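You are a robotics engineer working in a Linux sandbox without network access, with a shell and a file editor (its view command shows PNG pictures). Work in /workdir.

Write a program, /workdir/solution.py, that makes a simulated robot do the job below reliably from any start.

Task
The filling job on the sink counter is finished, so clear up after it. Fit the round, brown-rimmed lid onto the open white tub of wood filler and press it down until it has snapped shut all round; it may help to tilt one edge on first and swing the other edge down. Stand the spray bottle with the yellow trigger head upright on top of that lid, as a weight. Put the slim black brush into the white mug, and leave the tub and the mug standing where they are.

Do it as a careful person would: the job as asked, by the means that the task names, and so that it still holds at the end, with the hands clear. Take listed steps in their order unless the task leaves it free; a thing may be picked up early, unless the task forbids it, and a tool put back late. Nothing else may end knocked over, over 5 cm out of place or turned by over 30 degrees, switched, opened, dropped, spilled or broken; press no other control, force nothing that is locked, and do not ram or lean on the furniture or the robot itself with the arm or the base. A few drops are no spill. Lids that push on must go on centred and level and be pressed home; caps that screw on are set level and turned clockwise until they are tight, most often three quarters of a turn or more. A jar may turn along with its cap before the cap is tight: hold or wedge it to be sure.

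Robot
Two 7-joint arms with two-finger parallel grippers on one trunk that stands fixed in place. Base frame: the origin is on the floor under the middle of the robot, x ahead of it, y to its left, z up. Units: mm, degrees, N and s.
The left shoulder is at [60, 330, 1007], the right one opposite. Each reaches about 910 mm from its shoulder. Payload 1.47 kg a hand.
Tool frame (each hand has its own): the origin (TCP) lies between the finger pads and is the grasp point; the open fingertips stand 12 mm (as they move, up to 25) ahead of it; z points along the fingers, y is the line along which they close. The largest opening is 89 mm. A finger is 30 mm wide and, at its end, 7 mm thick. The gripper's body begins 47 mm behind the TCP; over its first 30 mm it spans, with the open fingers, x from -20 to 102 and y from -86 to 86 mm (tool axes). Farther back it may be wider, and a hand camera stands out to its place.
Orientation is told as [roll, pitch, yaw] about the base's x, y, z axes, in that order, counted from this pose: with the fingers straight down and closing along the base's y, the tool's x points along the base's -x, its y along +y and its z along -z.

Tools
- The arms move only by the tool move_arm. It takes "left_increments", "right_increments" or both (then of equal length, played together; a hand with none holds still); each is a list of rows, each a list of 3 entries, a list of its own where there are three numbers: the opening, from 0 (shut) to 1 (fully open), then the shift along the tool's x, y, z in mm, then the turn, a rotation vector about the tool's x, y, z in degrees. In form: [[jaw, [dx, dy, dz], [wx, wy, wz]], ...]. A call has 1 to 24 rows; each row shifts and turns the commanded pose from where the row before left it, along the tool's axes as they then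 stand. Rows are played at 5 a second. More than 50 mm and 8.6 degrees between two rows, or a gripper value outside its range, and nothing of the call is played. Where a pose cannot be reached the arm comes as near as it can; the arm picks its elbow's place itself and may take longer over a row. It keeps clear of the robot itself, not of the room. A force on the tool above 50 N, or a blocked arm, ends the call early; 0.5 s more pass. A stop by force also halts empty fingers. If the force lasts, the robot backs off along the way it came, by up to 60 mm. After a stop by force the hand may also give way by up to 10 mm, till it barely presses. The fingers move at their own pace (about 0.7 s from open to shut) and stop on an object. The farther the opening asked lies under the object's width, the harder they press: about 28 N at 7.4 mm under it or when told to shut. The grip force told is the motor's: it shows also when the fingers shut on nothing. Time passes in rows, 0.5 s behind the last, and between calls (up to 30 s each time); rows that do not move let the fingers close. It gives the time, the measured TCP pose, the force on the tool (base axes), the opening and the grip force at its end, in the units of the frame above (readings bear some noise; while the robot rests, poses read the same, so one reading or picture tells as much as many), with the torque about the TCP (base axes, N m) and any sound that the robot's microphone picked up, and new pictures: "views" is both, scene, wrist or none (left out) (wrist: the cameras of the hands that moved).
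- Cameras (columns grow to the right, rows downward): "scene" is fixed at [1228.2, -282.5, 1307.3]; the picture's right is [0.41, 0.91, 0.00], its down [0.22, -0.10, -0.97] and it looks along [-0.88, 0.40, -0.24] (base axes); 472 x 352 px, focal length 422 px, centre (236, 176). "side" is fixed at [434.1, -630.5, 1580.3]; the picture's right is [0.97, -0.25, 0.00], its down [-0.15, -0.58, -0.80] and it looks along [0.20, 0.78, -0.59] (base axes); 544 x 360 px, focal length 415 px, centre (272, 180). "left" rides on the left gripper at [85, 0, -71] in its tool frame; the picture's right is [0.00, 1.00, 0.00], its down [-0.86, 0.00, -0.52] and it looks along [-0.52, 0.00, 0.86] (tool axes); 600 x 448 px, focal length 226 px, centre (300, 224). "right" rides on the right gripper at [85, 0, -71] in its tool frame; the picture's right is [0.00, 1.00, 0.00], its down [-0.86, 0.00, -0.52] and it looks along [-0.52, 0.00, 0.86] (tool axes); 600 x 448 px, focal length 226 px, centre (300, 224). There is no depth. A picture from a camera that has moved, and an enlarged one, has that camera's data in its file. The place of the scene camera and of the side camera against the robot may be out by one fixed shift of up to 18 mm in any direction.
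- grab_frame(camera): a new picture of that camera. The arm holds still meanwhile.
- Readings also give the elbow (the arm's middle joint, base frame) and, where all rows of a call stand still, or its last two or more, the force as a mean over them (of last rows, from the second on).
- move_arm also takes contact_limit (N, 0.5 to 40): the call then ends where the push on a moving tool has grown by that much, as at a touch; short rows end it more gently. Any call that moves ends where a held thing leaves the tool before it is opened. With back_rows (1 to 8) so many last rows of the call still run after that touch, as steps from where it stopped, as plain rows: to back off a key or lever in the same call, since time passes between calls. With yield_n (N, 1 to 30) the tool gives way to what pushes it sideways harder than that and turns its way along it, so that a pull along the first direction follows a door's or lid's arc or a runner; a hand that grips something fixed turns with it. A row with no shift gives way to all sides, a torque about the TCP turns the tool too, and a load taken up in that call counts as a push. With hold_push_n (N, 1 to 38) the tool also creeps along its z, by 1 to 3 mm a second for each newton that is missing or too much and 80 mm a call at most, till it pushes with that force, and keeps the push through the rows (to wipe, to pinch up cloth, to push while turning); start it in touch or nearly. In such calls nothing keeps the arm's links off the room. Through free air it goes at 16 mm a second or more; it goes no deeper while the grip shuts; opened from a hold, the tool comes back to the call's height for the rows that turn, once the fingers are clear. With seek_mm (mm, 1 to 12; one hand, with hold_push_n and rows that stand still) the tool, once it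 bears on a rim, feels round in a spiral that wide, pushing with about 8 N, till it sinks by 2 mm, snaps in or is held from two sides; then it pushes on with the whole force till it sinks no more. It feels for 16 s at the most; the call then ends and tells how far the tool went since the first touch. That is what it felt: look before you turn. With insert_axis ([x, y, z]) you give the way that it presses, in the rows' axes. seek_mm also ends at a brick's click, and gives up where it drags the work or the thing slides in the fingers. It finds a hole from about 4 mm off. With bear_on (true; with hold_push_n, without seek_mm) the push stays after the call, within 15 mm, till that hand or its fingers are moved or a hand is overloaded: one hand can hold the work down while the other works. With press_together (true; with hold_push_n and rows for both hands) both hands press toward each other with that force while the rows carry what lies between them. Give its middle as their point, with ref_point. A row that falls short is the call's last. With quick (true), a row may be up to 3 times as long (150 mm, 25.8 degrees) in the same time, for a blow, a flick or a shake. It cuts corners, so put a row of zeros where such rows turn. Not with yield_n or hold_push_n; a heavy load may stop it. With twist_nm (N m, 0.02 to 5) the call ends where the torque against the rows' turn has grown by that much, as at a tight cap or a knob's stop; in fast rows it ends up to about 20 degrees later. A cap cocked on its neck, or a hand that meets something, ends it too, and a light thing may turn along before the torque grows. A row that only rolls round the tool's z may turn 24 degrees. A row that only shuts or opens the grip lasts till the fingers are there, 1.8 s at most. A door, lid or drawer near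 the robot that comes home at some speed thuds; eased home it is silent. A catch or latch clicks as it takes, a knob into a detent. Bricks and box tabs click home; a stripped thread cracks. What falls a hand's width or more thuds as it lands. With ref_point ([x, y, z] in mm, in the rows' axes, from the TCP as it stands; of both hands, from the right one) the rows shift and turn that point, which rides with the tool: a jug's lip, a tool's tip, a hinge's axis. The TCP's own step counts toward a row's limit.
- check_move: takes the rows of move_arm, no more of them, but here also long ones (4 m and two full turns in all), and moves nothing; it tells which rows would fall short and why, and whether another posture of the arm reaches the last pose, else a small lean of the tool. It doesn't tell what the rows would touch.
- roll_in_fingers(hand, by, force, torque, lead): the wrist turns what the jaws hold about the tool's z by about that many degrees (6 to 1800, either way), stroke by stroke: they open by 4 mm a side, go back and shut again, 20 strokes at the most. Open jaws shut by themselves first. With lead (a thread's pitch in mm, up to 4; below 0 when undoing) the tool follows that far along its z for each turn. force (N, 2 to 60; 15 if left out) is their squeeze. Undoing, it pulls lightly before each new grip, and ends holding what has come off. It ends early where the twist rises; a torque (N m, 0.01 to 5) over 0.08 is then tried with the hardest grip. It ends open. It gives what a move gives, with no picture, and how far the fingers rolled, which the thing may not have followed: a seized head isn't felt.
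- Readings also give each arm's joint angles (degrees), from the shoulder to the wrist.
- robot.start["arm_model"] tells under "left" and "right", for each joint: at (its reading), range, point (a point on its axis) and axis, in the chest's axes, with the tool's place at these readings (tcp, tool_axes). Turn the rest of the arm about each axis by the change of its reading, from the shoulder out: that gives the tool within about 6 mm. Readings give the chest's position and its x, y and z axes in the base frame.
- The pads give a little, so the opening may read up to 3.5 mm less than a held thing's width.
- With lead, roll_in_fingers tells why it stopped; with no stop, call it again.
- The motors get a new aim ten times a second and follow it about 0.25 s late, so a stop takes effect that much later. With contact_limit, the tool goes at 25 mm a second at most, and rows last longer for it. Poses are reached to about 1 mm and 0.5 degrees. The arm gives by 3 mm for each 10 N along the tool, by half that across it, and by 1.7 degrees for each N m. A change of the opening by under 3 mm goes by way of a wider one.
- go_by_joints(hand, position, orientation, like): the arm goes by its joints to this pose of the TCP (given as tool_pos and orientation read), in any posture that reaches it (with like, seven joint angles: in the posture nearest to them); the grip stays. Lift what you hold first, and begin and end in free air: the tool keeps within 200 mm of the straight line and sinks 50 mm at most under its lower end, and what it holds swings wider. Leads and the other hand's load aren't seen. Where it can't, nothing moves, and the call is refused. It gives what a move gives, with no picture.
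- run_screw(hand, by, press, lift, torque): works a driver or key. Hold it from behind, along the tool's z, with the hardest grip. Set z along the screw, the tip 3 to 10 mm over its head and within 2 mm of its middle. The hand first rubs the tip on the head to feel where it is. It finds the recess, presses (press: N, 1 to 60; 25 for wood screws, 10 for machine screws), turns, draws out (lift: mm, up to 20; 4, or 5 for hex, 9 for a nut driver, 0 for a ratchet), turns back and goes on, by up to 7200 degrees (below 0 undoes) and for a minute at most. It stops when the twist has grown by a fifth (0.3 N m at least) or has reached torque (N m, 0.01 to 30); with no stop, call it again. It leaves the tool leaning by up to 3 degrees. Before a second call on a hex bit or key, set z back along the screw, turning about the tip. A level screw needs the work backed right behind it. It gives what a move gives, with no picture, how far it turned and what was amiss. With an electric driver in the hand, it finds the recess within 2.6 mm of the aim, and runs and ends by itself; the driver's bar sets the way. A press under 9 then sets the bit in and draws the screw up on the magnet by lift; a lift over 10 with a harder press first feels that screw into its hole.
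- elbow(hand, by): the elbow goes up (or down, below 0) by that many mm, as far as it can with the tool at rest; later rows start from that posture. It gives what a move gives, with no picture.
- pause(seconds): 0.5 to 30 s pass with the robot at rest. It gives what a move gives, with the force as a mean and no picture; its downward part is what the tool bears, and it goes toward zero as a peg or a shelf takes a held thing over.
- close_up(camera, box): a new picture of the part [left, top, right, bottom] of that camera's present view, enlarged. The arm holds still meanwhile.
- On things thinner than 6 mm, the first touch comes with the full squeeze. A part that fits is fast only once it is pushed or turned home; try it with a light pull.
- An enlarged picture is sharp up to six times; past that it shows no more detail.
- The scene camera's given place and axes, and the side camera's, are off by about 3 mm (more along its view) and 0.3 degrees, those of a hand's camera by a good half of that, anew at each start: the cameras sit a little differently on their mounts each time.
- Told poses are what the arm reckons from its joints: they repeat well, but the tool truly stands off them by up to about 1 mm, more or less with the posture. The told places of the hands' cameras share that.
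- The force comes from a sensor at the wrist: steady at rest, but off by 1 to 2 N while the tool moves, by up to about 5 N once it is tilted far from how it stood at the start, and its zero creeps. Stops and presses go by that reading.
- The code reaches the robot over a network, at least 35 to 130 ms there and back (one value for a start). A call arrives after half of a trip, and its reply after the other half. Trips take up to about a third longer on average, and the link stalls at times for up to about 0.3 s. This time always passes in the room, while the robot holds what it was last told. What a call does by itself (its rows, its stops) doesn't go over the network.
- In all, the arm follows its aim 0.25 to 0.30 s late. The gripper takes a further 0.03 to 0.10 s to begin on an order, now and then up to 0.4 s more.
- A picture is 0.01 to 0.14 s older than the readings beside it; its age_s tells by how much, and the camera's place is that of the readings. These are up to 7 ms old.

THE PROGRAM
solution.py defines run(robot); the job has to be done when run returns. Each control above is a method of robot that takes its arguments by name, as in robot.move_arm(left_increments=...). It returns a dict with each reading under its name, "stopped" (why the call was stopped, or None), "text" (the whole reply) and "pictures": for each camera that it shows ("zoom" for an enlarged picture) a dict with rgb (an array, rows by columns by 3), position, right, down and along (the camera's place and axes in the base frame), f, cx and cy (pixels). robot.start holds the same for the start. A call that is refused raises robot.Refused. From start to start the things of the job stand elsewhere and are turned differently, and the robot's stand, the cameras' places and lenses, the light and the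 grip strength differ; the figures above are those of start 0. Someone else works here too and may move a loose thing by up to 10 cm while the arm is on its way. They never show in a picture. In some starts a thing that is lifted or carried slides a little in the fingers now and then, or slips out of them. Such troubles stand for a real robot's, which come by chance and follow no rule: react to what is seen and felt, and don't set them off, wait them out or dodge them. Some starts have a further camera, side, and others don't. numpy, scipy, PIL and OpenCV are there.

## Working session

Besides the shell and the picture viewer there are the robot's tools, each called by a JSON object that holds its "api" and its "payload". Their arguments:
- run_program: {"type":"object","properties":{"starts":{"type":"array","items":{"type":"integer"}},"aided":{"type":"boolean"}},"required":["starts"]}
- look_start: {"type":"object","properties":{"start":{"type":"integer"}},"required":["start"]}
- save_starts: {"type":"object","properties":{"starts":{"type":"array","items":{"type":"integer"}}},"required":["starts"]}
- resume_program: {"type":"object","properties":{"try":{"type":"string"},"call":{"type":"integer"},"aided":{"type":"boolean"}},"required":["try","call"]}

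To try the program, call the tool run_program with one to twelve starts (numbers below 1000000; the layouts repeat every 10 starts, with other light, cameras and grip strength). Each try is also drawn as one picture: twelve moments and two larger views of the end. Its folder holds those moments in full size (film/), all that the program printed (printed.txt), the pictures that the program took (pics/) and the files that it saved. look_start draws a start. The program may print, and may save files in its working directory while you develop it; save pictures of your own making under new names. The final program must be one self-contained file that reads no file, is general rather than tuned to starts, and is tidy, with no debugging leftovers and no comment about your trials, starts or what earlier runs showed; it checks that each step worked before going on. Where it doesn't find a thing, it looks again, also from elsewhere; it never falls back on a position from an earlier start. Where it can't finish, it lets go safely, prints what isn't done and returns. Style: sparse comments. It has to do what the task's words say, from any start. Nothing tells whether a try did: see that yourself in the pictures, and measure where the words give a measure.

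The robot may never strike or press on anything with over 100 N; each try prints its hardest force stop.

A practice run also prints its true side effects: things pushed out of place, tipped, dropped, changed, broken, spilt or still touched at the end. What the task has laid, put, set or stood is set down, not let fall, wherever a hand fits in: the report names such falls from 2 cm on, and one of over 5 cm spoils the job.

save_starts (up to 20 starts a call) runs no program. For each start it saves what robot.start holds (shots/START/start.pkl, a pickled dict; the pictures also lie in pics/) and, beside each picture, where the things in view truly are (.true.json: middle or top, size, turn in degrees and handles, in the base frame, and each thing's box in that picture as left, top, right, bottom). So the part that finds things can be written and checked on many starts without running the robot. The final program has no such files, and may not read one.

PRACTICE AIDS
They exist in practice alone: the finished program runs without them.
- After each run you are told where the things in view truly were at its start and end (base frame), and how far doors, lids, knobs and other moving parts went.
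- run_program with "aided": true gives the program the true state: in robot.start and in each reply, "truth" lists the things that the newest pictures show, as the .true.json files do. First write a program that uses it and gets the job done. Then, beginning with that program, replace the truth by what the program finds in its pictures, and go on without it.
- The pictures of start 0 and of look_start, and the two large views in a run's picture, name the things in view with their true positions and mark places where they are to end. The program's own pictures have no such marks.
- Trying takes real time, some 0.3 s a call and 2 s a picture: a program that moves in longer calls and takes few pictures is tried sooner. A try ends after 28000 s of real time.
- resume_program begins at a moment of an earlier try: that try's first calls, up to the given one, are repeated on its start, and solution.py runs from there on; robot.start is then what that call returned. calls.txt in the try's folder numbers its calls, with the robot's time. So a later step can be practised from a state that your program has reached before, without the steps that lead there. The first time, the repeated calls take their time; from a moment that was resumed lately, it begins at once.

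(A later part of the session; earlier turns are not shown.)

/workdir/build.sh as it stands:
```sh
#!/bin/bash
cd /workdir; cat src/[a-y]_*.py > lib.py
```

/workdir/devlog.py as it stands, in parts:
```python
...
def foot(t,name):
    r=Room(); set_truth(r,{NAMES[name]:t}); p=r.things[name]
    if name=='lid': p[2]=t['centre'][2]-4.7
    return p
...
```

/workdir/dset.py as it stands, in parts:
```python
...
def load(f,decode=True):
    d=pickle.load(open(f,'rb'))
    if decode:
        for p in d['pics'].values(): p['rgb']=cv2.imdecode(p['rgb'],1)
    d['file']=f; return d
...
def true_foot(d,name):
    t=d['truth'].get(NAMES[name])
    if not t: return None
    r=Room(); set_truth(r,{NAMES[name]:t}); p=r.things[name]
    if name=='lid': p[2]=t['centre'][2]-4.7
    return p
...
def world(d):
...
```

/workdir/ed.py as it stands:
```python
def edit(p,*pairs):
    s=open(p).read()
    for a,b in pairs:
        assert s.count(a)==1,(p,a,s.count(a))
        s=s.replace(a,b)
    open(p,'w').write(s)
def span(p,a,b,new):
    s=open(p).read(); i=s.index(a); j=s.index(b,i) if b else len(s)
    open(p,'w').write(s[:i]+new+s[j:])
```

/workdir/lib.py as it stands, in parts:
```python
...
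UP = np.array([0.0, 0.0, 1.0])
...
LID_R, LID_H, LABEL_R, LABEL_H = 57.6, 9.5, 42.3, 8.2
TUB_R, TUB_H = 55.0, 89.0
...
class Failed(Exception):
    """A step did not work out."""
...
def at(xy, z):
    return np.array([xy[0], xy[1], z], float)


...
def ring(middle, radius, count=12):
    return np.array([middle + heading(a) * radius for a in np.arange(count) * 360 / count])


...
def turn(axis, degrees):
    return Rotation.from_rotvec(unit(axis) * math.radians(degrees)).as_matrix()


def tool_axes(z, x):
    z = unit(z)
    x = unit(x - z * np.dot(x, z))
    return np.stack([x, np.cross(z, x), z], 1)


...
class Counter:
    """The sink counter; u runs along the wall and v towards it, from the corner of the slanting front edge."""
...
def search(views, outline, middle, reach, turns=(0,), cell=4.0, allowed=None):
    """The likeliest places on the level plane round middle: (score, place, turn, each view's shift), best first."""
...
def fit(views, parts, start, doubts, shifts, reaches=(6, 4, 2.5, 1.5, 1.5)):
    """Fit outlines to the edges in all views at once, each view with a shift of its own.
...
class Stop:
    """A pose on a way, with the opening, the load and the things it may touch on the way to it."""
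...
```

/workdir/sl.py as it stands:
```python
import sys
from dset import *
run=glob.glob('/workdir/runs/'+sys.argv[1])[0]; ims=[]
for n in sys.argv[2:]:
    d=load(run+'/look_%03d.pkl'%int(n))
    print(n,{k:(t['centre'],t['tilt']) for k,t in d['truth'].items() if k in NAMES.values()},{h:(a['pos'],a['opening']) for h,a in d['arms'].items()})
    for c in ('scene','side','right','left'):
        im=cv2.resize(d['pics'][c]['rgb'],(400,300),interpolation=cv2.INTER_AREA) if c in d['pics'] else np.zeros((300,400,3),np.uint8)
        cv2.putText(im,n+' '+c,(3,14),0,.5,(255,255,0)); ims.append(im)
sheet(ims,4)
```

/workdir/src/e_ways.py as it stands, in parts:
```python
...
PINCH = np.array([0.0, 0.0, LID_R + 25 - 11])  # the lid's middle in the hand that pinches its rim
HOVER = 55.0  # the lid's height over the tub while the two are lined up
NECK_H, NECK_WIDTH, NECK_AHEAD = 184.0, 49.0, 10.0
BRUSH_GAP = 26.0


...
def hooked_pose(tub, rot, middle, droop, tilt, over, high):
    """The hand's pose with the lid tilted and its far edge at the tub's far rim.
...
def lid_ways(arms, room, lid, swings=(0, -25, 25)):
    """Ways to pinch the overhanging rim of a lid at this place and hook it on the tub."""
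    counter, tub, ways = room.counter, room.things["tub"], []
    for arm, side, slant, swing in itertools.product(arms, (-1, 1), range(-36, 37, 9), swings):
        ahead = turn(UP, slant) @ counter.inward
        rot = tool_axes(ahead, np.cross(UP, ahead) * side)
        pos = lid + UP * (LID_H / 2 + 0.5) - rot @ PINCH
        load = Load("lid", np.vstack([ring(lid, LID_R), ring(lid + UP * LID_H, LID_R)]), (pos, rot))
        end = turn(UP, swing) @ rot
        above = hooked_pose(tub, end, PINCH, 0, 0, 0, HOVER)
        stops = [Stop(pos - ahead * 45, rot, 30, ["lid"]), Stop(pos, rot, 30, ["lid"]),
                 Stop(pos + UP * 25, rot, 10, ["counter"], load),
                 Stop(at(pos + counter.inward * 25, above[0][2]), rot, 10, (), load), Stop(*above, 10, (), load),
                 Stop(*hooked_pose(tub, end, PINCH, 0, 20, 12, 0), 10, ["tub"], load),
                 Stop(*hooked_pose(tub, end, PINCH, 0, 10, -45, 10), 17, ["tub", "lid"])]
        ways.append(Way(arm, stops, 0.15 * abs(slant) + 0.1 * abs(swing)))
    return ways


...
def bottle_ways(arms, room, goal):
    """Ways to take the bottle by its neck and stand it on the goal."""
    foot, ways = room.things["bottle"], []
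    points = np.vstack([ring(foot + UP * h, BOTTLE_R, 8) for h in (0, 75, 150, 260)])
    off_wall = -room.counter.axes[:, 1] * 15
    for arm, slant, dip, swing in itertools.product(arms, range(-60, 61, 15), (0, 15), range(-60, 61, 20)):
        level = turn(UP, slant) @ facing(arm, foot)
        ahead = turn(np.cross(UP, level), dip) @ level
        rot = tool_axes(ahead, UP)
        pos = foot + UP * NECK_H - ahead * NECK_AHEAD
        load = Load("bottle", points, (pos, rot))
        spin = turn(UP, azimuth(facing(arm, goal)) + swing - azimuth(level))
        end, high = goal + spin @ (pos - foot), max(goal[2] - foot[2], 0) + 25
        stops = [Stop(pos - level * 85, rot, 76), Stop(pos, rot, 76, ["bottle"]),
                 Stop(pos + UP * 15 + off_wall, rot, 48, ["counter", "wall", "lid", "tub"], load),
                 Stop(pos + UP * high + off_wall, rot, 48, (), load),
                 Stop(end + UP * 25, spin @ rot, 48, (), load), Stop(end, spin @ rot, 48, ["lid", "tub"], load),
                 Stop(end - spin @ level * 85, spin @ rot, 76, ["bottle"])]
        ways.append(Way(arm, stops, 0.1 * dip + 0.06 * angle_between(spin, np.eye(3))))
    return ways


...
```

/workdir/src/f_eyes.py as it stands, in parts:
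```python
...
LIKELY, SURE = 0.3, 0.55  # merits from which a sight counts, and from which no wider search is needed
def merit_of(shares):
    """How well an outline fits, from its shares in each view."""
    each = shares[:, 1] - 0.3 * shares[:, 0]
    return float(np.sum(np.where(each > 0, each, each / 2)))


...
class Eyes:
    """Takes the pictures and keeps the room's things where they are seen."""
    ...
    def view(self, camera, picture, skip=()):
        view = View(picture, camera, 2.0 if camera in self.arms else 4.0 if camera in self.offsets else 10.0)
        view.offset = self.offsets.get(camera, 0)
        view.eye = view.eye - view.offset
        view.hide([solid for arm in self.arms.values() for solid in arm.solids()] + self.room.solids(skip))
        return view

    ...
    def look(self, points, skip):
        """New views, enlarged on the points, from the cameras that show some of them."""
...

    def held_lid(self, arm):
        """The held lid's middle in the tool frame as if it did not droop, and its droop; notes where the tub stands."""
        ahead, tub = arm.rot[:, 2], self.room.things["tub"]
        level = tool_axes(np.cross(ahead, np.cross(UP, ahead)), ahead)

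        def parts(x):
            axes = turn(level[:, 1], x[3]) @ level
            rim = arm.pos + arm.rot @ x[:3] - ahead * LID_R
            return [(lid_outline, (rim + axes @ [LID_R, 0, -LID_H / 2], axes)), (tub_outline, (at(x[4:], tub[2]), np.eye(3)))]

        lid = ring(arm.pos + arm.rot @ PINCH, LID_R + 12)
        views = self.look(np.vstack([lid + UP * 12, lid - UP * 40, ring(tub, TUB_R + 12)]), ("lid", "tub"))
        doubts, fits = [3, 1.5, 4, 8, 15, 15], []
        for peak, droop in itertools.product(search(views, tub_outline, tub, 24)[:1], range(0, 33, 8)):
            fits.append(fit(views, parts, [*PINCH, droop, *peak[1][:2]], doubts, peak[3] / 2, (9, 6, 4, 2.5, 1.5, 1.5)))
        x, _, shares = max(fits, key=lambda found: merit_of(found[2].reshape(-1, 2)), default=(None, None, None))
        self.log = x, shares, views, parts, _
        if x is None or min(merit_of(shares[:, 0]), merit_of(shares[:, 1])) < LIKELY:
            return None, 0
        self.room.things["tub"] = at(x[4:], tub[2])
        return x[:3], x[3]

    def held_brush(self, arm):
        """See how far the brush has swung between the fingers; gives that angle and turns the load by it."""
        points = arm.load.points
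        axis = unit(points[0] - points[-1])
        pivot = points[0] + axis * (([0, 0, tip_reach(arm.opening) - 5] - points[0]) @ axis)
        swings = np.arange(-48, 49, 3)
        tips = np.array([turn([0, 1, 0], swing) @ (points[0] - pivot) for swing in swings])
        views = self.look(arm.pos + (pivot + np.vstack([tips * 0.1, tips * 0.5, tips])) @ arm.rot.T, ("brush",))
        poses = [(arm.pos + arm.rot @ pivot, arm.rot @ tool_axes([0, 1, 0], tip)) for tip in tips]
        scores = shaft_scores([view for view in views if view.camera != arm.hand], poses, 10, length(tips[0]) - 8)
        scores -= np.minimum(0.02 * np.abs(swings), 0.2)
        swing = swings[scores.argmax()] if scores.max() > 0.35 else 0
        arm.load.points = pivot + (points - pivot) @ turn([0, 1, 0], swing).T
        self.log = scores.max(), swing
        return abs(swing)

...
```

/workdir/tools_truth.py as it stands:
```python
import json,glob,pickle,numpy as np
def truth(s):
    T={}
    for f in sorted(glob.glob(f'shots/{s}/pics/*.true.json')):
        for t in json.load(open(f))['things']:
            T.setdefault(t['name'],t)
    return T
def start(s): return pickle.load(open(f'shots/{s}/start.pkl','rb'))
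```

View /workdir/pics/m.png

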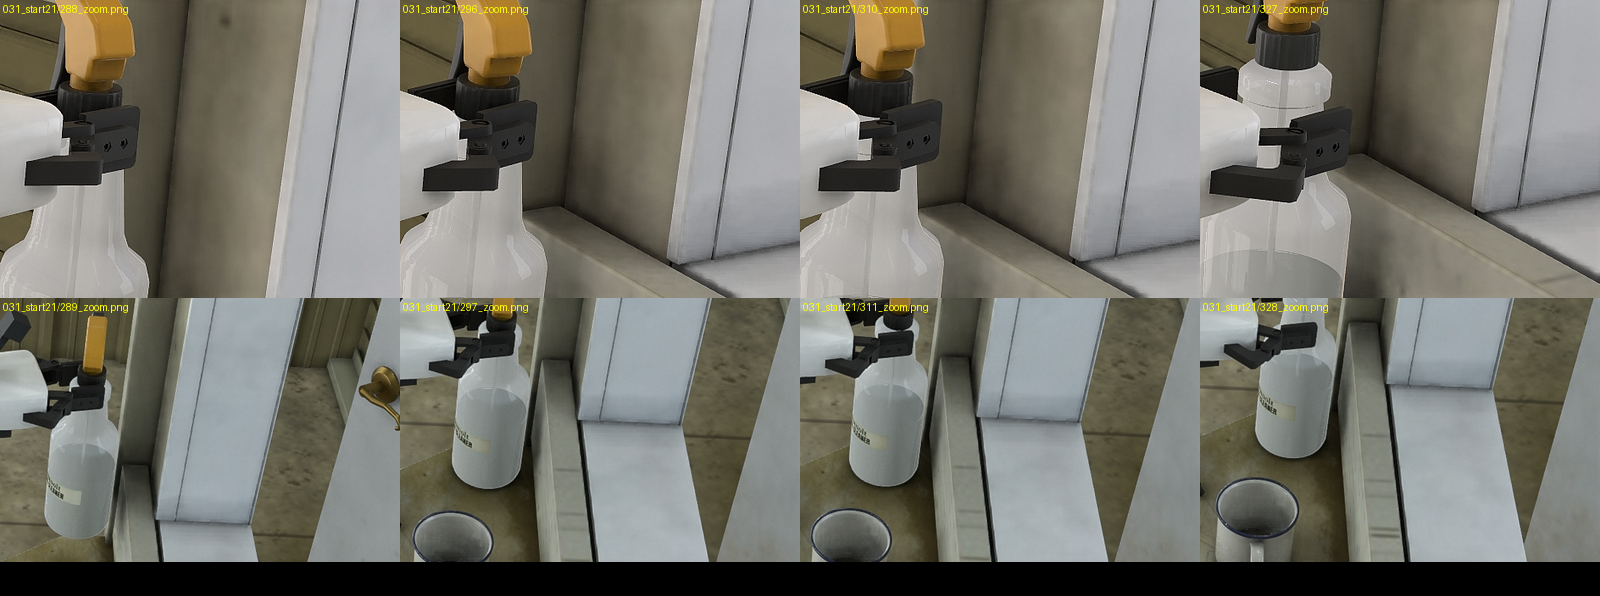

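```bash
cd /workdir && sed -n 14,40p runs/026_start27/log.txt | cut -c1-260; sed -n 86,104p runs/026_start27/calls.txt; cat dset.py t_held.py; python - <<'E'
from dset import *
import glob
for run in sorted(glob.glob('runs/02[56]_*')):
    for f in sorted(glob.glob(run+'/look_*.pkl')):
        d=pickle.load(open(f,'rb'))
        for h,a in d['arms'].items():
            if a['load'] and a['load'][0]=='lid' and 'lid' in d['truth']:
                print(run[5:],f[-7:-4],h,a['opening'],d['truth']['lid']['tilt'],(np.array(d['truth']['lid']['centre'])-a['pos'])@a['rot'], 'pitch %.0f'%np.degrees(np.arcsin(-a['rot'][2,2])))
E
```

```text
  88s #52 L8 lid 16 [ 615.4 -242.2  944.3] moved 0 merit 2.24 sc97/100 ri70/83 le98/100 si61/63 err [ 2.4  2.8 -1. ] 0.1s
  93s #58 L9 lid 16 [ 615.4 -242.7  944.3] moved 0 merit 1.84 sc80/83 ri60/73 le79/81 si51/55 err [ 2.4  2.3 -1. ] 0.1s
counter [ 475.1 -351.6  945. ] -45.3
  102s #65 L10 lid 16 [ 523.9 -223.7  945. ] moved 6 merit 2.39 sc97/100 ri75/81 le100/100 si73/75 err [ 1.9  2.3 -0.3] 0.1s
  106s #71 L11 lid 16 [ 523.9 -223.6  945. ] moved 0 merit 1.94 sc78/81 ri66/75 le83/83 si54/57 err [ 1.9  2.4 -0.3] 0.1s
  109s #78 L12 lid 16 [ 518.5 -224.3  945. ] moved 1 merit 2.37 sc97/100 ri77/83 le97/100 si71/73 err [ 2.5  2.7 -0.3] 0.1s
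  115s #85 L13 lid 16 [ 518.1 -224.7  945. ] moved 1 merit 2.52 sc97/100 ri78/100 le97/100 si99/100 err [ 2.1  2.3 -0.3] 0.1s
  118s #90 L14 lid 16 [ 517.9 -224.7  945. ] moved 1 merit 2.40 sc97/100 ri83/100 le77/79 si95/100 err [ 1.9  2.3 -0.3] 0.1s
  125s #97 L15 held_lid False None False 
  125s #101 L16 tub 16 None None  0.1s
  125s #105 L17 tub 130 [783.1 -98.1 945. ] moved 78 merit 1.76 sc90/100 ri51/91 le72/100 si78/100 err [2.1 1.9 0. ] 0.4s
  125s #109 L18 tub 16 [783.  -98.2 945. ] moved 0 merit 1.69 sc84/100 ri50/91 le75/100 si76/100 err [2.  1.8 0. ] 0.2s
  128s #114 L19 held_lid False None False 
  128s #118 L20 tub 16 None None  0.1s
  128s #122 L21 tub 130 [846.2 -33.6 945. ] moved 90 merit 1.71 sc87/100 ri50/81 le55/74 si80/90 err [ 1.2  2.4 -0. ] 0.3s
  128s #126 L22 tub 16 [846.2 -33.8 945. ] moved 0 merit 1.67 sc85/100 ri53/81 le55/74 si76/90 err [ 1.2  2.2 -0. ] 0.2s
  132s #131 L23 held_lid False None False 
  132s #135 L24 tub 16 None None  0.1s
  132s #139 L25 tub 130 [872.   -8.2 945. ] moved 36 merit 1.26 sc90/100 ri30/93 le24/42 si77/82 err [ 2.   2.8 -0. ] 0.3s
  132s #143 L26 tub 16 [871.3  -8.5 945. ] moved 1 merit 1.21 sc90/100 ri25/93 le24/42 si75/82 err [1.3 2.5 0. ] 0.2s
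  136s #148 L27 held_lid False [  0.7   3.9  72.3  29.7 873.3  -7.1] sc6/91,90/100 ri4/68,36/100 le5/40,3/24 si5/89,73/82 rel err [ 45.8 -21.3  22.8] true rel [-56.  22.  89.] tilt 102
  136s #152 L28 tub 16 [872.1  -7.3 945. ] moved 2 merit 1.13 sc88/100 ri37/100 le1/24 si74/82 err [ 1.1  3.7 -0. ] 0.2s
  139s #157 L29 held_lid False [  1.3   2.2  71.6  14.9 872.5  -6.1] sc1/87,90/100 ri11/68,35/100 le2/40,7/29 si10/95,74/82 rel err [ 52.6 -24.4  37.4] true rel [-56.  22.  90.] tilt 103
  139s #161 L30 tub 16 [872.1  -8.  945. ] moved 1 merit 1.10 sc90/100 ri35/100 le4/24 si70/82 err [ 1.1  3.  -0. ] 0.2s
  141s #166 L31 held_lid False [  1.1   1.1  74.3  31.4 871.7  -5.6] sc2/91,88/100 ri12/76,37/100 le4/40,8/29 si7/91,75/82 rel err [ 48.9 -24.1  23.3] true rel [-55.  23.  90.] tilt 103
  141s #170 L32 tub 16 [872.8  -6.7 945. ] moved 1 merit 1.14 sc90/100 ri38/100 le3/25 si71/82 err [ 1.8  4.3 -0. ] 0.2s
  144s #175 L33 held_lid False [  0.2   0.3  71.1  33.1 872.   -6.1] sc2/85,90/100 ri3/72,34/100 le7/40,5/29 si10/85,75/82 rel err [ 45.  -21.   22.6] true rel [-55.  23.  90.] tilt 103
86 117.9 s move_arm
87 117.9 s close_up
88 118.0 s close_up
89 118.1 s close_up
90 118.2 s close_up
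91 119.5 s move_arm
92 120.9 s move_arm
93 124.7 s move_arm
94 124.8 s close_up
95 124.9 s close_up
96 125.0 s close_up
97 125.0 s close_up
98 125.2 s close_up
99 125.3 s close_up
100 125.3 s close_up
101 125.4 s close_up
102 125.6 s close_up
103 125.7 s close_up
104 125.8 s close_up
import pickle,glob,cv2,numpy as np,functools
from devworld import *
RUNS=sorted(glob.glob('/workdir/runs/022_start[1235]')+glob.glob('/workdir/runs/023_start*')+glob.glob('/workdir/runs/015_start*'))
def load(f,decode=True):
    d=pickle.load(open(f,'rb'))
    if decode:
        for p in d['pics'].values(): p['rgb']=cv2.imdecode(p['rgb'],1)
    d['file']=f; return d
def looks(label,runs=None):
    for r in runs or RUNS:
        for f in sorted(glob.glob(r+'/look_*.pkl')):
            d=load(f,False)
            if d['label']==label: yield f
def true_foot(d,name):
    t=d['truth'].get(NAMES[name])
    if not t: return None
    r=Room(); set_truth(r,{NAMES[name]:t}); p=r.things[name]
    if name=='lid': p[2]=t['centre'][2]-4.7
    return p
import tools_truth as tt, os
@functools.lru_cache(None)
def start_of(run): return pickle.load(open(run+'/start.pkl','rb'))
def world(d):
    S=start_of(os.path.dirname(d['file'])); room=Room(); arms=[Arm(Fake(S),room,h) for h in HANDS]
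    for a in arms:
        st=d['arms'][a.hand]; a.pos,a.rot,a.opening,a.posture=st['pos'],st['rot'],st['opening'],st['posture']
        if st['load']: a.load=Load(st['load'][0],np.zeros((1,3)),(a.pos,a.rot)); a.load.points=st['load'][1]
    arms[0].other,arms[1].other=arms[1],arms[0]
    room.things.update(d['things']); room.brush_axis=d['axis']
    for k in list(room.things):
        p=true_foot(d,k)
        if p is not None: room.things[k]=p
    return room,arms
def views_of(d,name,cams=None):
    room,arms=world(d); out=[]
    skip={'lid':('lid','tub'),'tub':('lid','tub')}.get(name,(name,))
    for c,p in d['pics'].items():
        if cams and c not in cams: continue
        v=View(p,c,2.0 if c in HANDS else 10.0); v.hide(arms[0].solids()+arms[1].solids()+room.solids(skip)); out.append(v)
    return out
def true_pose(d,name):
    p=true_foot(d,name)
    if p is None: return None
    t=d['truth'][NAMES[name]]; yaw=t['yaw']+(180 if name=='bottle' else 0)
    if t['tilt']>1 or any(a['load'] and a['load'][0]==name for a in d['arms'].values()): return None
    out={'lid':lid_outline,'tub':tub_outline,'mug':mug_outline,'bottle':bottle_outline,'brush':brush_outline}[name]
    if name=='lid' and p[2]>1000: out=shut_outline
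    if name=='lid': p[2]=945 if p[2]<1000 else t['foot_top_z'][0]+.3
    if name=='brush' and t['foot_top_z'][0]>950: return None
    return out,p,yaw
def draw(v,outline,pose,size=(450,336),text=''):
    im=v.rgb.copy(); pr=Probes(v,outline,pose); off,clear,seen=pr.measure(1.5); px=pr.place(pr.points,.8)
    im[v.nearest<pr.range]=(im[v.nearest<pr.range]*.6+[0,0,100]).astype(np.uint8)
    for p,n,o,c,s,no in zip(px,pr.normals,off,clear,seen,pr.noise):
        if abs(p).max()>3000: continue
        col=(0,255,0) if c>.5 and abs(o)<1.7*no else (255,0,0) if s else (120,120,255)
        cv2.line(im,tuple(np.int32((p-.5)*16)),tuple(np.int32((p-.5+n*5)*16)),col,1,cv2.LINE_AA,4)
    im=cv2.resize(im,size,interpolation=cv2.INTER_AREA); cv2.putText(im,text,(3,14),0,.45,(255,255,0)); return im
def sheet(ims,n=4,f='/workdir/pics/m.png'):
    ims=list(ims); ims+=[ims[0]*0]*(-len(ims)%n)
    cv2.imwrite(f,np.vstack([np.hstack(ims[i:i+n]) for i in range(0,len(ims),n)])[...,::-1])
from dset import *
import time,sys
class Rob:
    def __init__(s,start): s.start=start
def offsets(run):
    # calibrate fixed cameras from truth on the first lid looks
    off={}
    for f in list(looks('lid',[run]))[:1]+list(looks('tub',[run]))[:1]+list(looks('mug',[run]))[:1]+list(looks('bottle',[run]))[:1]:
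        d=load(f); name=d['label']; tp=true_pose(d,name)
        if not tp: continue
        vs=[v for v in views_of(d,name) if v.camera not in HANDS]
        for v in vs:
            v.eye=v.eye-off.get(v.camera,0)
            pk=search([v],tp[0],tp[1],8,(tp[2],))
            if pk:
                x,sh,s=fit([v],lambda x:[(tp[0],(x,turn(UP,tp[2])))],tp[1],[.01]*3,pk[0][3]+pk[0][1]-tp[1])
                if s[0,0,1]>.4: off[v.camera]=off.get(v.camera,0)+sh[0]
    return off
def eyes_at(d,off):
    room,arms=world(d); room.counter=make(Fake(start_of(os.path.dirname(d['file']))),load(os.path.dirname(d['file'])+'/look_001.pkl',False)['truth'])[0].counter
    E=Eyes.__new__(Eyes); E.room=room; E.arms={a.hand:a for a in arms}; E.offsets=dict(off)
    E.look=lambda points,skip:[E.view(c,p,skip) for c,p in d['pics'].items()]
    return E
if __name__=='__main__':
  ims=[]
  for run in RUNS:
    off=offsets(run); print(run,off)
    if sys.argv[1]=='lid':
      for f in list(looks('pair',[run]))[1::2]:
        d=load(f); E=eyes_at(d,off); arm=[a for a in E.arms.values() if a.load][0]; tub=E.room.things['tub']; t0=time.time()
        m,dr=E.held_lid(arm); x,sh,vs,parts,shifts=E.log; T=d['truth'].get('lid')
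        if x is None or not T: print('none'); continue
        (o,(p,R)),_=parts(x); c=p+R[:,2]*LID_H/2
        print('  ',f[-7:-4],x[:4],T['tilt'],'rel err',(c-at(x[4:],945))-(T['centre']-tub),'tub err',x[4:]-tub[:2],(sh*100).round().reshape(-1),'%.1fs'%(time.time()-t0))
    if sys.argv[1]=='mug':
      for f in looks('mug',[run]):
        d=load(f); E=eyes_at(d,off)
        if any(a.load for a in E.arms.values()): continue
        B=d['truth'].get(NAMES['brush']); t0=time.time()
        r=E.brush_in_mug(); print('  ',f[-7:-4],r,'%.2f %.2f'%(E.log[0],merit_of(E.log[1][:,0])),(E.log[1]*100).round().reshape(-1),B and (B['foot_top_z'],B['tilt']),'%.1fs'%(time.time()-t0))
        if B and B['tilt']>5: ims+=[draw(v,E.log[3][0],(E.log[3][1][0]+s,E.log[3][1][1]),(300,224)) for v,s in zip(E.log[2],E.log[4])]
    if sys.argv[1]=='brush':
      for f in looks('brush',[run]):
        d=load(f); E=eyes_at(d,off); arm=[a for a in E.arms.values() if a.load and a.load.name=='brush']
        if not arm: continue
        B=d['truth'].get(NAMES['brush']); arm=arm[0]; true=arm.load.points.copy(); 
        for sw in (0,20):
            pv=true[np.linalg.norm(true-[0,0,17],axis=1).argmin()]; arm.load.points=pv+(true-pv)@turn([0,1,0],sw).T
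            r=E.held_brush(arm); print('  ',f[-7:-4],sw,r,'%.2f %.2f'%(E.log[0],merit_of(E.log[1][:,0])),(E.log[1]*100).round().reshape(-1),B and (B['centre']-arm.pos)@arm.rot-arm.load.points[3])
            if sw: ims+=[draw(v,E.log[3][0],(E.log[3][1][0]+s,E.log[3][1][1]),(300,224)) for v,s in zip(E.log[2],E.log[4])]
  if ims: sheet(ims[:42],6,'/workdir/pics/m_%s.png'%sys.argv[1])
025_start20 015 right 9.6 2 [-1.9  2.3 70.5] pitch 0
025_start20 016 right 9.6 10 [-0.7  2.  71. ] pitch 8
025_start21 013 right 9.8 3 [-0.8  3.3 71.3] pitch -0
025_start21 014 right 9.8 10 [-0.6  3.  72. ] pitch 7
026_start21 015 right 9.8 0 [-0.7  0.6 72. ] pitch -0
026_start21 016 right 9.8 10 [-1.   0.2 72.5] pitch 9
026_start22 015 right 10.8 23 [-0.5 21.8 65.7] pitch 0
026_start22 016 right 10.0 12 [ 0.3 10.9 70.2] pitch -0
026_start24 019 right 9.6 0 [-2.9 -0.3 72.7] pitch -0
026_start24 020 right 9.6 10 [-3.  -0.2 72.6] pitch 10
026_start27 015 right 9.9 60 [ 0.5 46.7 47.7] pitch 1
026_start27 016 right 9.9 60 [ 0.5 46.7 47.7] pitch 1
026_start27 017 right 9.9 60 [ 0.5 46.7 47.7] pitch 1
026_start27 018 right 9.9 60 [ 1.4 46.7 48.1] pitch 1
026_start27 019 right 9.9 60 [ 1.8 46.7 49.1] pitch 1
026_start27 020 right 9.9 60 [ 1.8 46.7 49.1] pitch 1
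026_start27 021 right 9.9 60 [ 1.8 46.7 49.1] pitch 1
026_start27 022 right 9.9 60 [ 1.8 46.7 49.1] pitch 1
026_start27 023 right 6.1 87 [ 0.  53.9 27.7] pitch -0
026_start27 024 right 6.1 87 [ 0.  53.9 27.7] pitch -0
026_start27 025 right 6.1 87 [ 0.  53.9 27.7] pitch -0
026_start27 026 right 6.1 87 [ 0.  53.9 27.7] pitch -0
026_start27 027 right 6.5 102 [-0.  55.5 13.7] pitch 0
026_start27 028 right 6.5 102 [-0.  55.5 13.7] pitch 0
026_start27 029 right 6.5 103 [ 0.4 54.6 12.4] pitch 0
026_start27 030 right 6.5 103 [-0.9 54.6 13. ] pitch 0
026_start27 031 right 6.5 103 [-0.3 54.5 13. ] pitch 0
026_start27 032 right 6.5 103 [-0.3 54.5 13. ] pitch 0
026_start27 033 right 6.5 103 [-0.  54.6 13.2] pitch 0
026_start27 034 right 6.5 103 [-0.  54.6 13.2] pitch 0
026_start33 015 right 9.5 3 [-0.   2.5 71.6] pitch 0
026_start33 016 right 9.5 10 [ 0.5  2.5 71.9] pitch 7
026_start35 015 right 9.2 0 [-1.7  1.6 71.2] pitch -0
026_start35 016 right 9.2 10 [-1.8  2.4 71.6] pitch 9
```

```bash
cd /workdir && python sl.py 026_start27 14 15 19 | cut -c1-400
```

```text
14 {'wood filler tub': ([714.0, -143.0, 990.0], 0), 'spray bottle of green cleaner': ([695.0, 175.0, 1064.0], 0), 'lid': ([516.0, -227.0, 950.0], 0), 'black detail brush': ([658.0, -60.0, 949.0], 1), 'enamel mug': ([774.0, 28.0, 985.0], 0)} {'right': (array([ 450.7, -201.3,  950.4]), 30.0), 'left': (array([ 313.1,  248.1, 1361.7]), 88.9)}
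15 {'wood filler tub': ([781.0, -100.0, 990.0], 0), 'spray bottle of green cleaner': ([695.0, 175.0, 1064.0], 0), 'lid': ([693.0, -130.0, 1041.0], 60), 'black detail brush': ([658.0, -60.0, 949.0], 1), 'enamel mug': ([774.0, 28.0, 985.0], 0)} {'right': (array([ 648.4, -114.4, 1088.2]), 9.9), 'left': (array([ 313.1,  248.1, 1361.7]), 88.9)}
19 {'wood filler tub': ([845.0, -36.0, 990.0], 0), 'spray bottle of green cleaner': ([695.0, 175.0, 1064.0], 0), 'lid': ([759.0, -89.0, 1040.0], 60), 'black detail brush': ([658.0, -60.0, 949.0], 1), 'enamel mug': ([779.0, 41.0, 985.0], 0)} {'right': (array([ 713.7,  -72.1, 1087.5]), 9.9), 'left': (array([ 313.1,  248.1, 1361.7]), 88.9)}
```

View /workdir/pics/m.png

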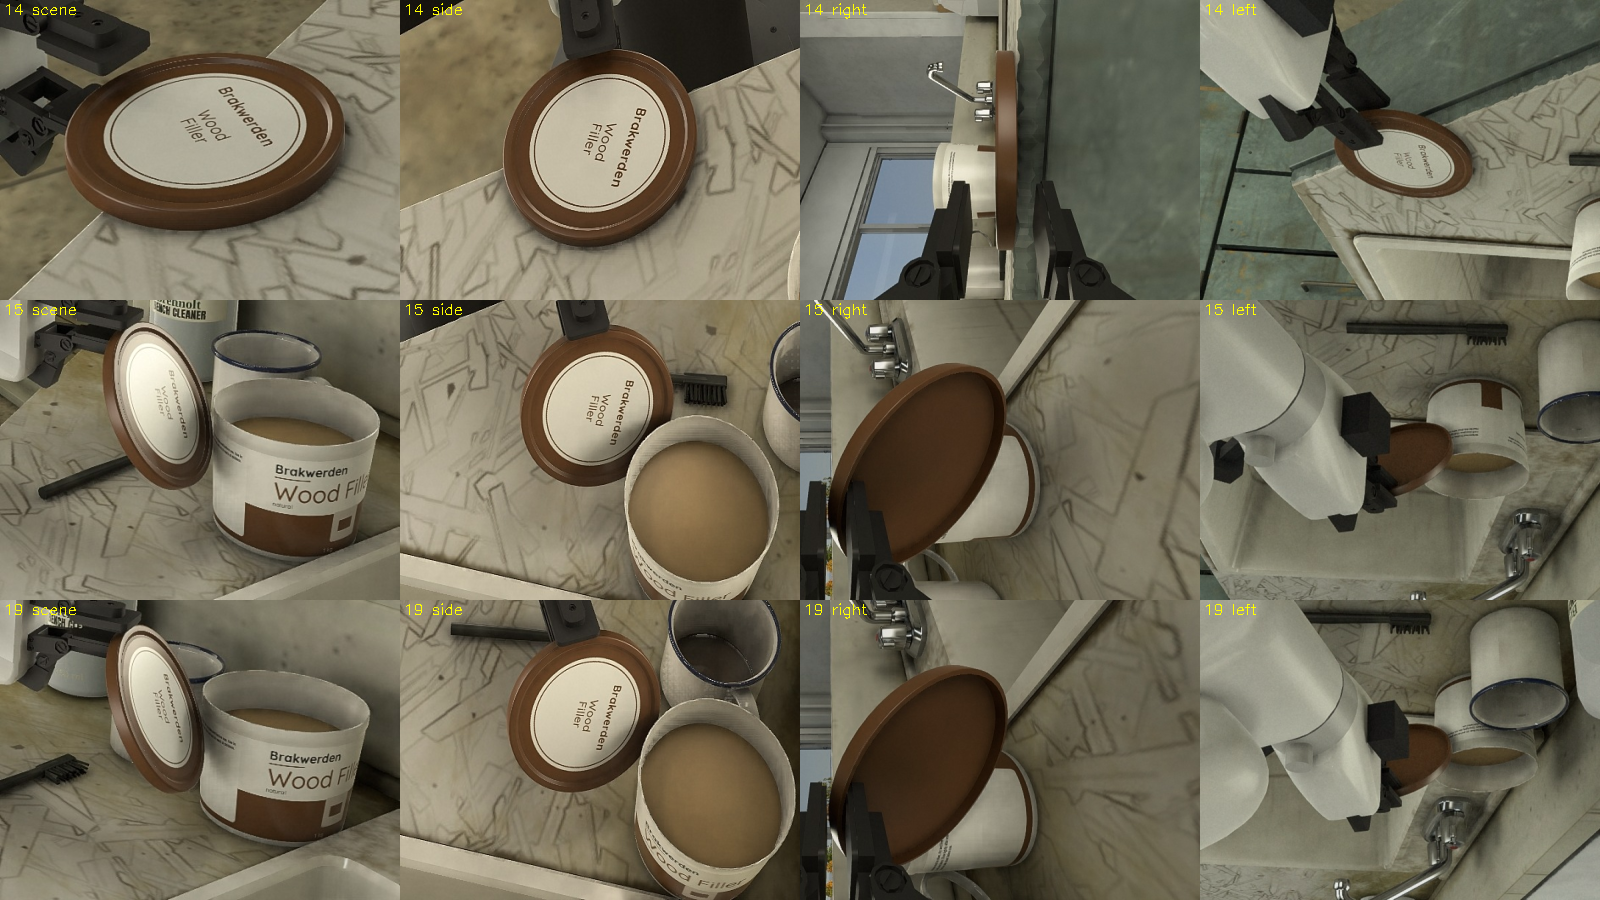

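```bash
cd /workdir && cp -r src src_bak1 && python - <<'E'
from ed import *
edit('src/e_ways.py',
('HOVER = 55.0  # the lid\'s height over the tub while the two are lined up\n',
 'CARRY, HOVER = 120.0, 55.0  # the lid\'s height over the tub on the way there, and while the two are lined up\n'),
('''        above = hooked_pose(tub, end, PINCH, 0, 0, 0, HOVER)
''','''        above = hooked_pose(tub, end, PINCH, 0, 0, 0, CARRY)
'''),
('''                 Stop(at(pos + counter.inward * 25, above[0][2]), rot, 10, (), load), Stop(*above, 10, (), load),
''','''                 Stop(at(pos + counter.inward * 50, above[0][2]), rot, 10, (), load), Stop(*above, 10, (), load),
'''),
('''        end, high = goal + spin @ (pos - foot), max(goal[2] - foot[2], 0) + 25
''','''        end, high = goal + spin @ (pos - foot), max(goal[2] - foot[2], 0) + BOTTLE_GAP
'''),
('Stop(end + UP * 25, spin @ rot, 48, (), load)','Stop(end + UP * BOTTLE_GAP, spin @ rot, 48, (), load)'),
('BRUSH_GAP = 26.0\n','BOTTLE_GAP = 55.0  # the carried bottle\'s height over the lid; it may slide this far before its head catches\nBRUSH_GAP = 26.0\n'),
)
span('src/f_eyes.py','    def held_lid(self, arm):','    def held_brush(self, arm):','''    def held_lid(self, arm):
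        """See how the held lid hangs (middle and droop, as for hooked_pose); tells whether the tub is seen under it."""
        ahead, tub, load = arm.rot[:, 2], self.room.things["tub"], arm.load
        level = tool_axes(np.cross(ahead, np.cross(UP, ahead)), ahead)

        def lid(x):
            axes = turn(level[:, 1], x[3]) @ level
            return [(lid_outline, (arm.pos + arm.rot @ x[:3] - ahead * LID_R + axes @ [LID_R, 0, -LID_H / 2], axes))]

        def both(x):
            return lid(x) + [(tub_outline, (at(x[4:], tub[2]), np.eye(3)))]

        rim = ring(arm.pos + arm.rot @ PINCH, LID_R + 12)
        views = self.look(np.vstack([rim + UP * 12, rim - UP * 80, ring(tub, TUB_R + 12)]), ("lid", "tub"))
        doubts, reaches = [3, 1.5, 4, 8, 15, 15], (9, 6, 4, 2.5, 1.5, 1.5)
        fits = [fit(views, lid, [*PINCH, droop], doubts[:4], np.zeros((len(views), 3)), reaches) for droop in range(0, 105, 8)]
        x, shifts, shares = max(fits, key=lambda found: merit_of(found[2][:, 0]))
        self.log = x, shares, views, lid, shifts
        if merit_of(shares[:, 0]) < LIKELY:
            raise Failed("the lid is not seen in the fingers")
        load.middle, load.droop = x[:3], x[3]
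        for peak in search(views, tub_outline, tub, 24)[:1]:
            x, _, shares = fit(views, both, [*PINCH, load.droop, *peak[1][:2]], doubts, shifts, reaches[1:])
            self.log = x, shares, views, both, _
            if min(merit_of(shares[:, 0]), merit_of(shares[:, 1])) > LIKELY:
                load.middle, load.droop, self.room.things["tub"] = x[:3], x[3], at(x[4:], tub[2])
                return True
        return False

''')
E
cat > t_held2.py <<'E'
from dset import *
import time,sys
def eyes_at(d):
    room,arms=world(d); room.counter=Counter(*d['counter']); room.things.update(d['things'])
    E=Eyes.__new__(Eyes); E.room=room; E.arms={a.hand:a for a in arms}; E.offsets=dict(d['offsets'])
    E.look=lambda points,skip:[E.view(c,p,skip) for c,p in d['pics'].items() if c not in sys.argv[2:]]
    return E
for run in sorted(glob.glob('runs/'+sys.argv[1])):
    for f in sorted(glob.glob(run+'/look_*.pkl')):
        d=pickle.load(open(f,'rb'))
        if d['label']!='lid' or not any(a['load'] and a['load'][0]=='lid' for a in d['arms'].values()): continue
        d=load(f); E=eyes_at(d); arm=[a for a in E.arms.values() if a.load][0]; t0=time.time(); T=d['truth']['lid']; tub=true_foot(d,'tub')
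        try: r=E.held_lid(arm)
        except Failed as e: r=e
        x,sh,vs,parts,_=E.log; p,R=parts(x)[0][1]; c=p+R[:,2]*LID_H/2
        print(run[5:],f[-7:-4],r,x[:4],T['tilt'],'%.2f'%merit_of(sh[:,0]),'rel err',len(x)>4 and (c-at(x[4:],945))-(T['centre']-tub),'%.1fs'%(time.time()-t0))
E
./build.sh; export OMP_NUM_THREADS=1; python t_held2.py '02[56]_*'; python t_held2.py '02[56]_*' side
```

```text
025_start20 015 True [-1.7  0.7 71.   2.5] 2 1.89 rel err [-0.5 -0.7 -0.9] 0.6s
025_start20 016 True [-1.4 -0.  71.6  2.4] 10 1.83 rel err [ 0.6  1.  -0.4] 0.6s
025_start21 013 True [ 0.2  0.6 72.9  3.3] 3 2.09 rel err [-0.3  0.4 -0.6] 0.6s
025_start21 014 True [ 0.5  0.1 73.3  2.9] 10 1.92 rel err [-0.3 -0.2 -0.1] 0.6s
026_start21 015 True [ 0.4  0.8 73.8  0.5] 0 2.09 rel err [ 0.   0.3 -0.7] 0.5s
026_start21 016 True [ 0.1  0.1 73.4  0.8] 10 1.89 rel err [-0.4  0.3 -0.8] 0.5s
026_start22 015 True [-0.2 -1.2 71.6 22.7] 23 1.47 rel err [-0.3 -0.7  0.8] 0.5s
026_start22 016 True [-0.7 -0.5 72.2 11.4] 12 1.41 rel err [0.1 0.5 0. ] 0.5s
026_start24 019 True [-0.3 -0.1 72.1  0.2] 0 1.39 rel err [0.4 0.1 0. ] 0.4s
026_start24 020 True [ 0.   0.2 72.3  0.8] 10 1.61 rel err [ 0.8 -0.2 -0.4] 0.5s
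026_start27 015 False [-1.8 -0.8 75.8 59. ] 60 1.64 rel err False 0.4s
026_start27 019 False [-1.2 -0.4 78.1 59.6] 60 1.78 rel err False 0.4s
026_start27 023 False [-3.2 -0.4 80.2 86.9] 87 1.15 rel err False 0.4s
026_start27 027 False [ -0.8  -2.9  79.3 104.4] 102 0.03 rel err [-5.9 -0.2  2.6] 0.5s
026_start27 029 False [ -0.1  -2.3  75.4 104.9] 103 0.00 rel err [-9.9 -0.3  1.2] 0.5s
026_start27 031 False [  0.   -2.5  74.8 104.6] 103 0.12 rel err [-11.4  -1.    1.2] 0.7s
026_start27 033 False [ -1.   -1.7  72.6 103.3] 103 -0.03 rel err [-11.9   2.3   0.3] 0.7s
026_start33 015 True [ 0.5 -0.  70.4  2.7] 3 1.79 rel err [-0.2 -0.3 -0.2] 0.7s
026_start33 016 True [ 0.4 -0.3 70.3  2.9] 10 1.75 rel err [0.  0.7 0. ] 0.7s
026_start35 015 True [-0.8  1.1 71.   0.6] 0 1.98 rel err [ 0.  -0.2 -0. ] 0.8s
026_start35 016 True [-0.8  1.4 71.3  0.8] 10 1.86 rel err [-0.3  0.7  0.2] 0.8s
025_start20 015 True [-1.6  0.7 71.   2.5] 2 1.37 rel err [-0.2 -0.7 -0.9] 0.6s
025_start20 016 True [-1.4  0.2 71.4  2.3] 10 1.14 rel err [ 0.6  1.  -0.5] 0.5s
025_start21 013 True [ 0.2  0.6 72.9  3.4] 3 1.55 rel err [-0.1  0.3 -0.7] 0.5s
025_start21 014 True [ 0.2 -0.6 72.8  3.7] 10 1.31 rel err [-0.3 -0.3 -0.2] 0.5s
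026_start21 015 True [ 0.3  0.8 73.7  0.6] 0 1.52 rel err [ 0.1  0.3 -0.8] 0.5s
026_start21 016 True [ 0.   0.1 73.3  0.9] 10 1.21 rel err [-0.2  0.3 -0.9] 0.5s
026_start22 015 True [-0.2 -1.1 71.9 22.7] 23 1.02 rel err [-0.1 -0.9  0.7] 0.4s
026_start22 016 True [-0.6 -0.3 71.9 11.1] 12 0.76 rel err [-0.2  0.5  0.1] 0.5s
026_start24 019 True [-0.3 -0.1 72.   0.2] 0 0.85 rel err [ 0.3 -0.4  0.1] 0.3s
026_start24 020 True [-0.1 -0.2 71.9  0.8] 10 1.00 rel err [ 0.7 -0.1 -0.7] 0.5s
026_start27 015 False [-1.8 -0.6 75.6 58.9] 60 1.11 rel err False 0.3s
026_start27 019 False [-1.1 -0.5 78.5 59.7] 60 1.17 rel err False 0.3s
026_start27 023 False [-3.  -1.2 80.2 86.7] 87 0.81 rel err False 0.3s
026_start27 027 False [ -0.9  -5.1  74.1 105.4] 102 0.17 rel err [-12.2   1.8   5.1] 0.4s
026_start27 029 False [ -1.3  -2.7  73.8 106.8] 103 0.12 rel err [-12.9   2.2   2.2] 0.4s
026_start27 031 False [ -0.1  -2.   77.5 109.7] 103 0.27 rel err [-13.8  -0.7   2.2] 0.4s
026_start27 033 False [ -0.9  -2.7  74.7 107.4] 103 0.14 rel err [-13.5   2.4   2.4] 0.4s
026_start33 015 True [ 1.   0.1 71.4  2.6] 3 1.28 rel err [ 0.2 -1.1 -0.3] 0.4s
026_start33 016 True [ 0.5 -0.  70.2  2.9] 10 1.13 rel err [-0.1  0.5 -0.2] 0.4s
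026_start35 015 True [-0.7  1.2 71.1  0.5] 0 1.45 rel err [ 0.1 -0.3 -0. ] 0.4s
026_start35 016 True [-0.7  1.5 71.4  0.8] 10 1.26 rel err [-0.3  0.6  0.1] 0.4s
```

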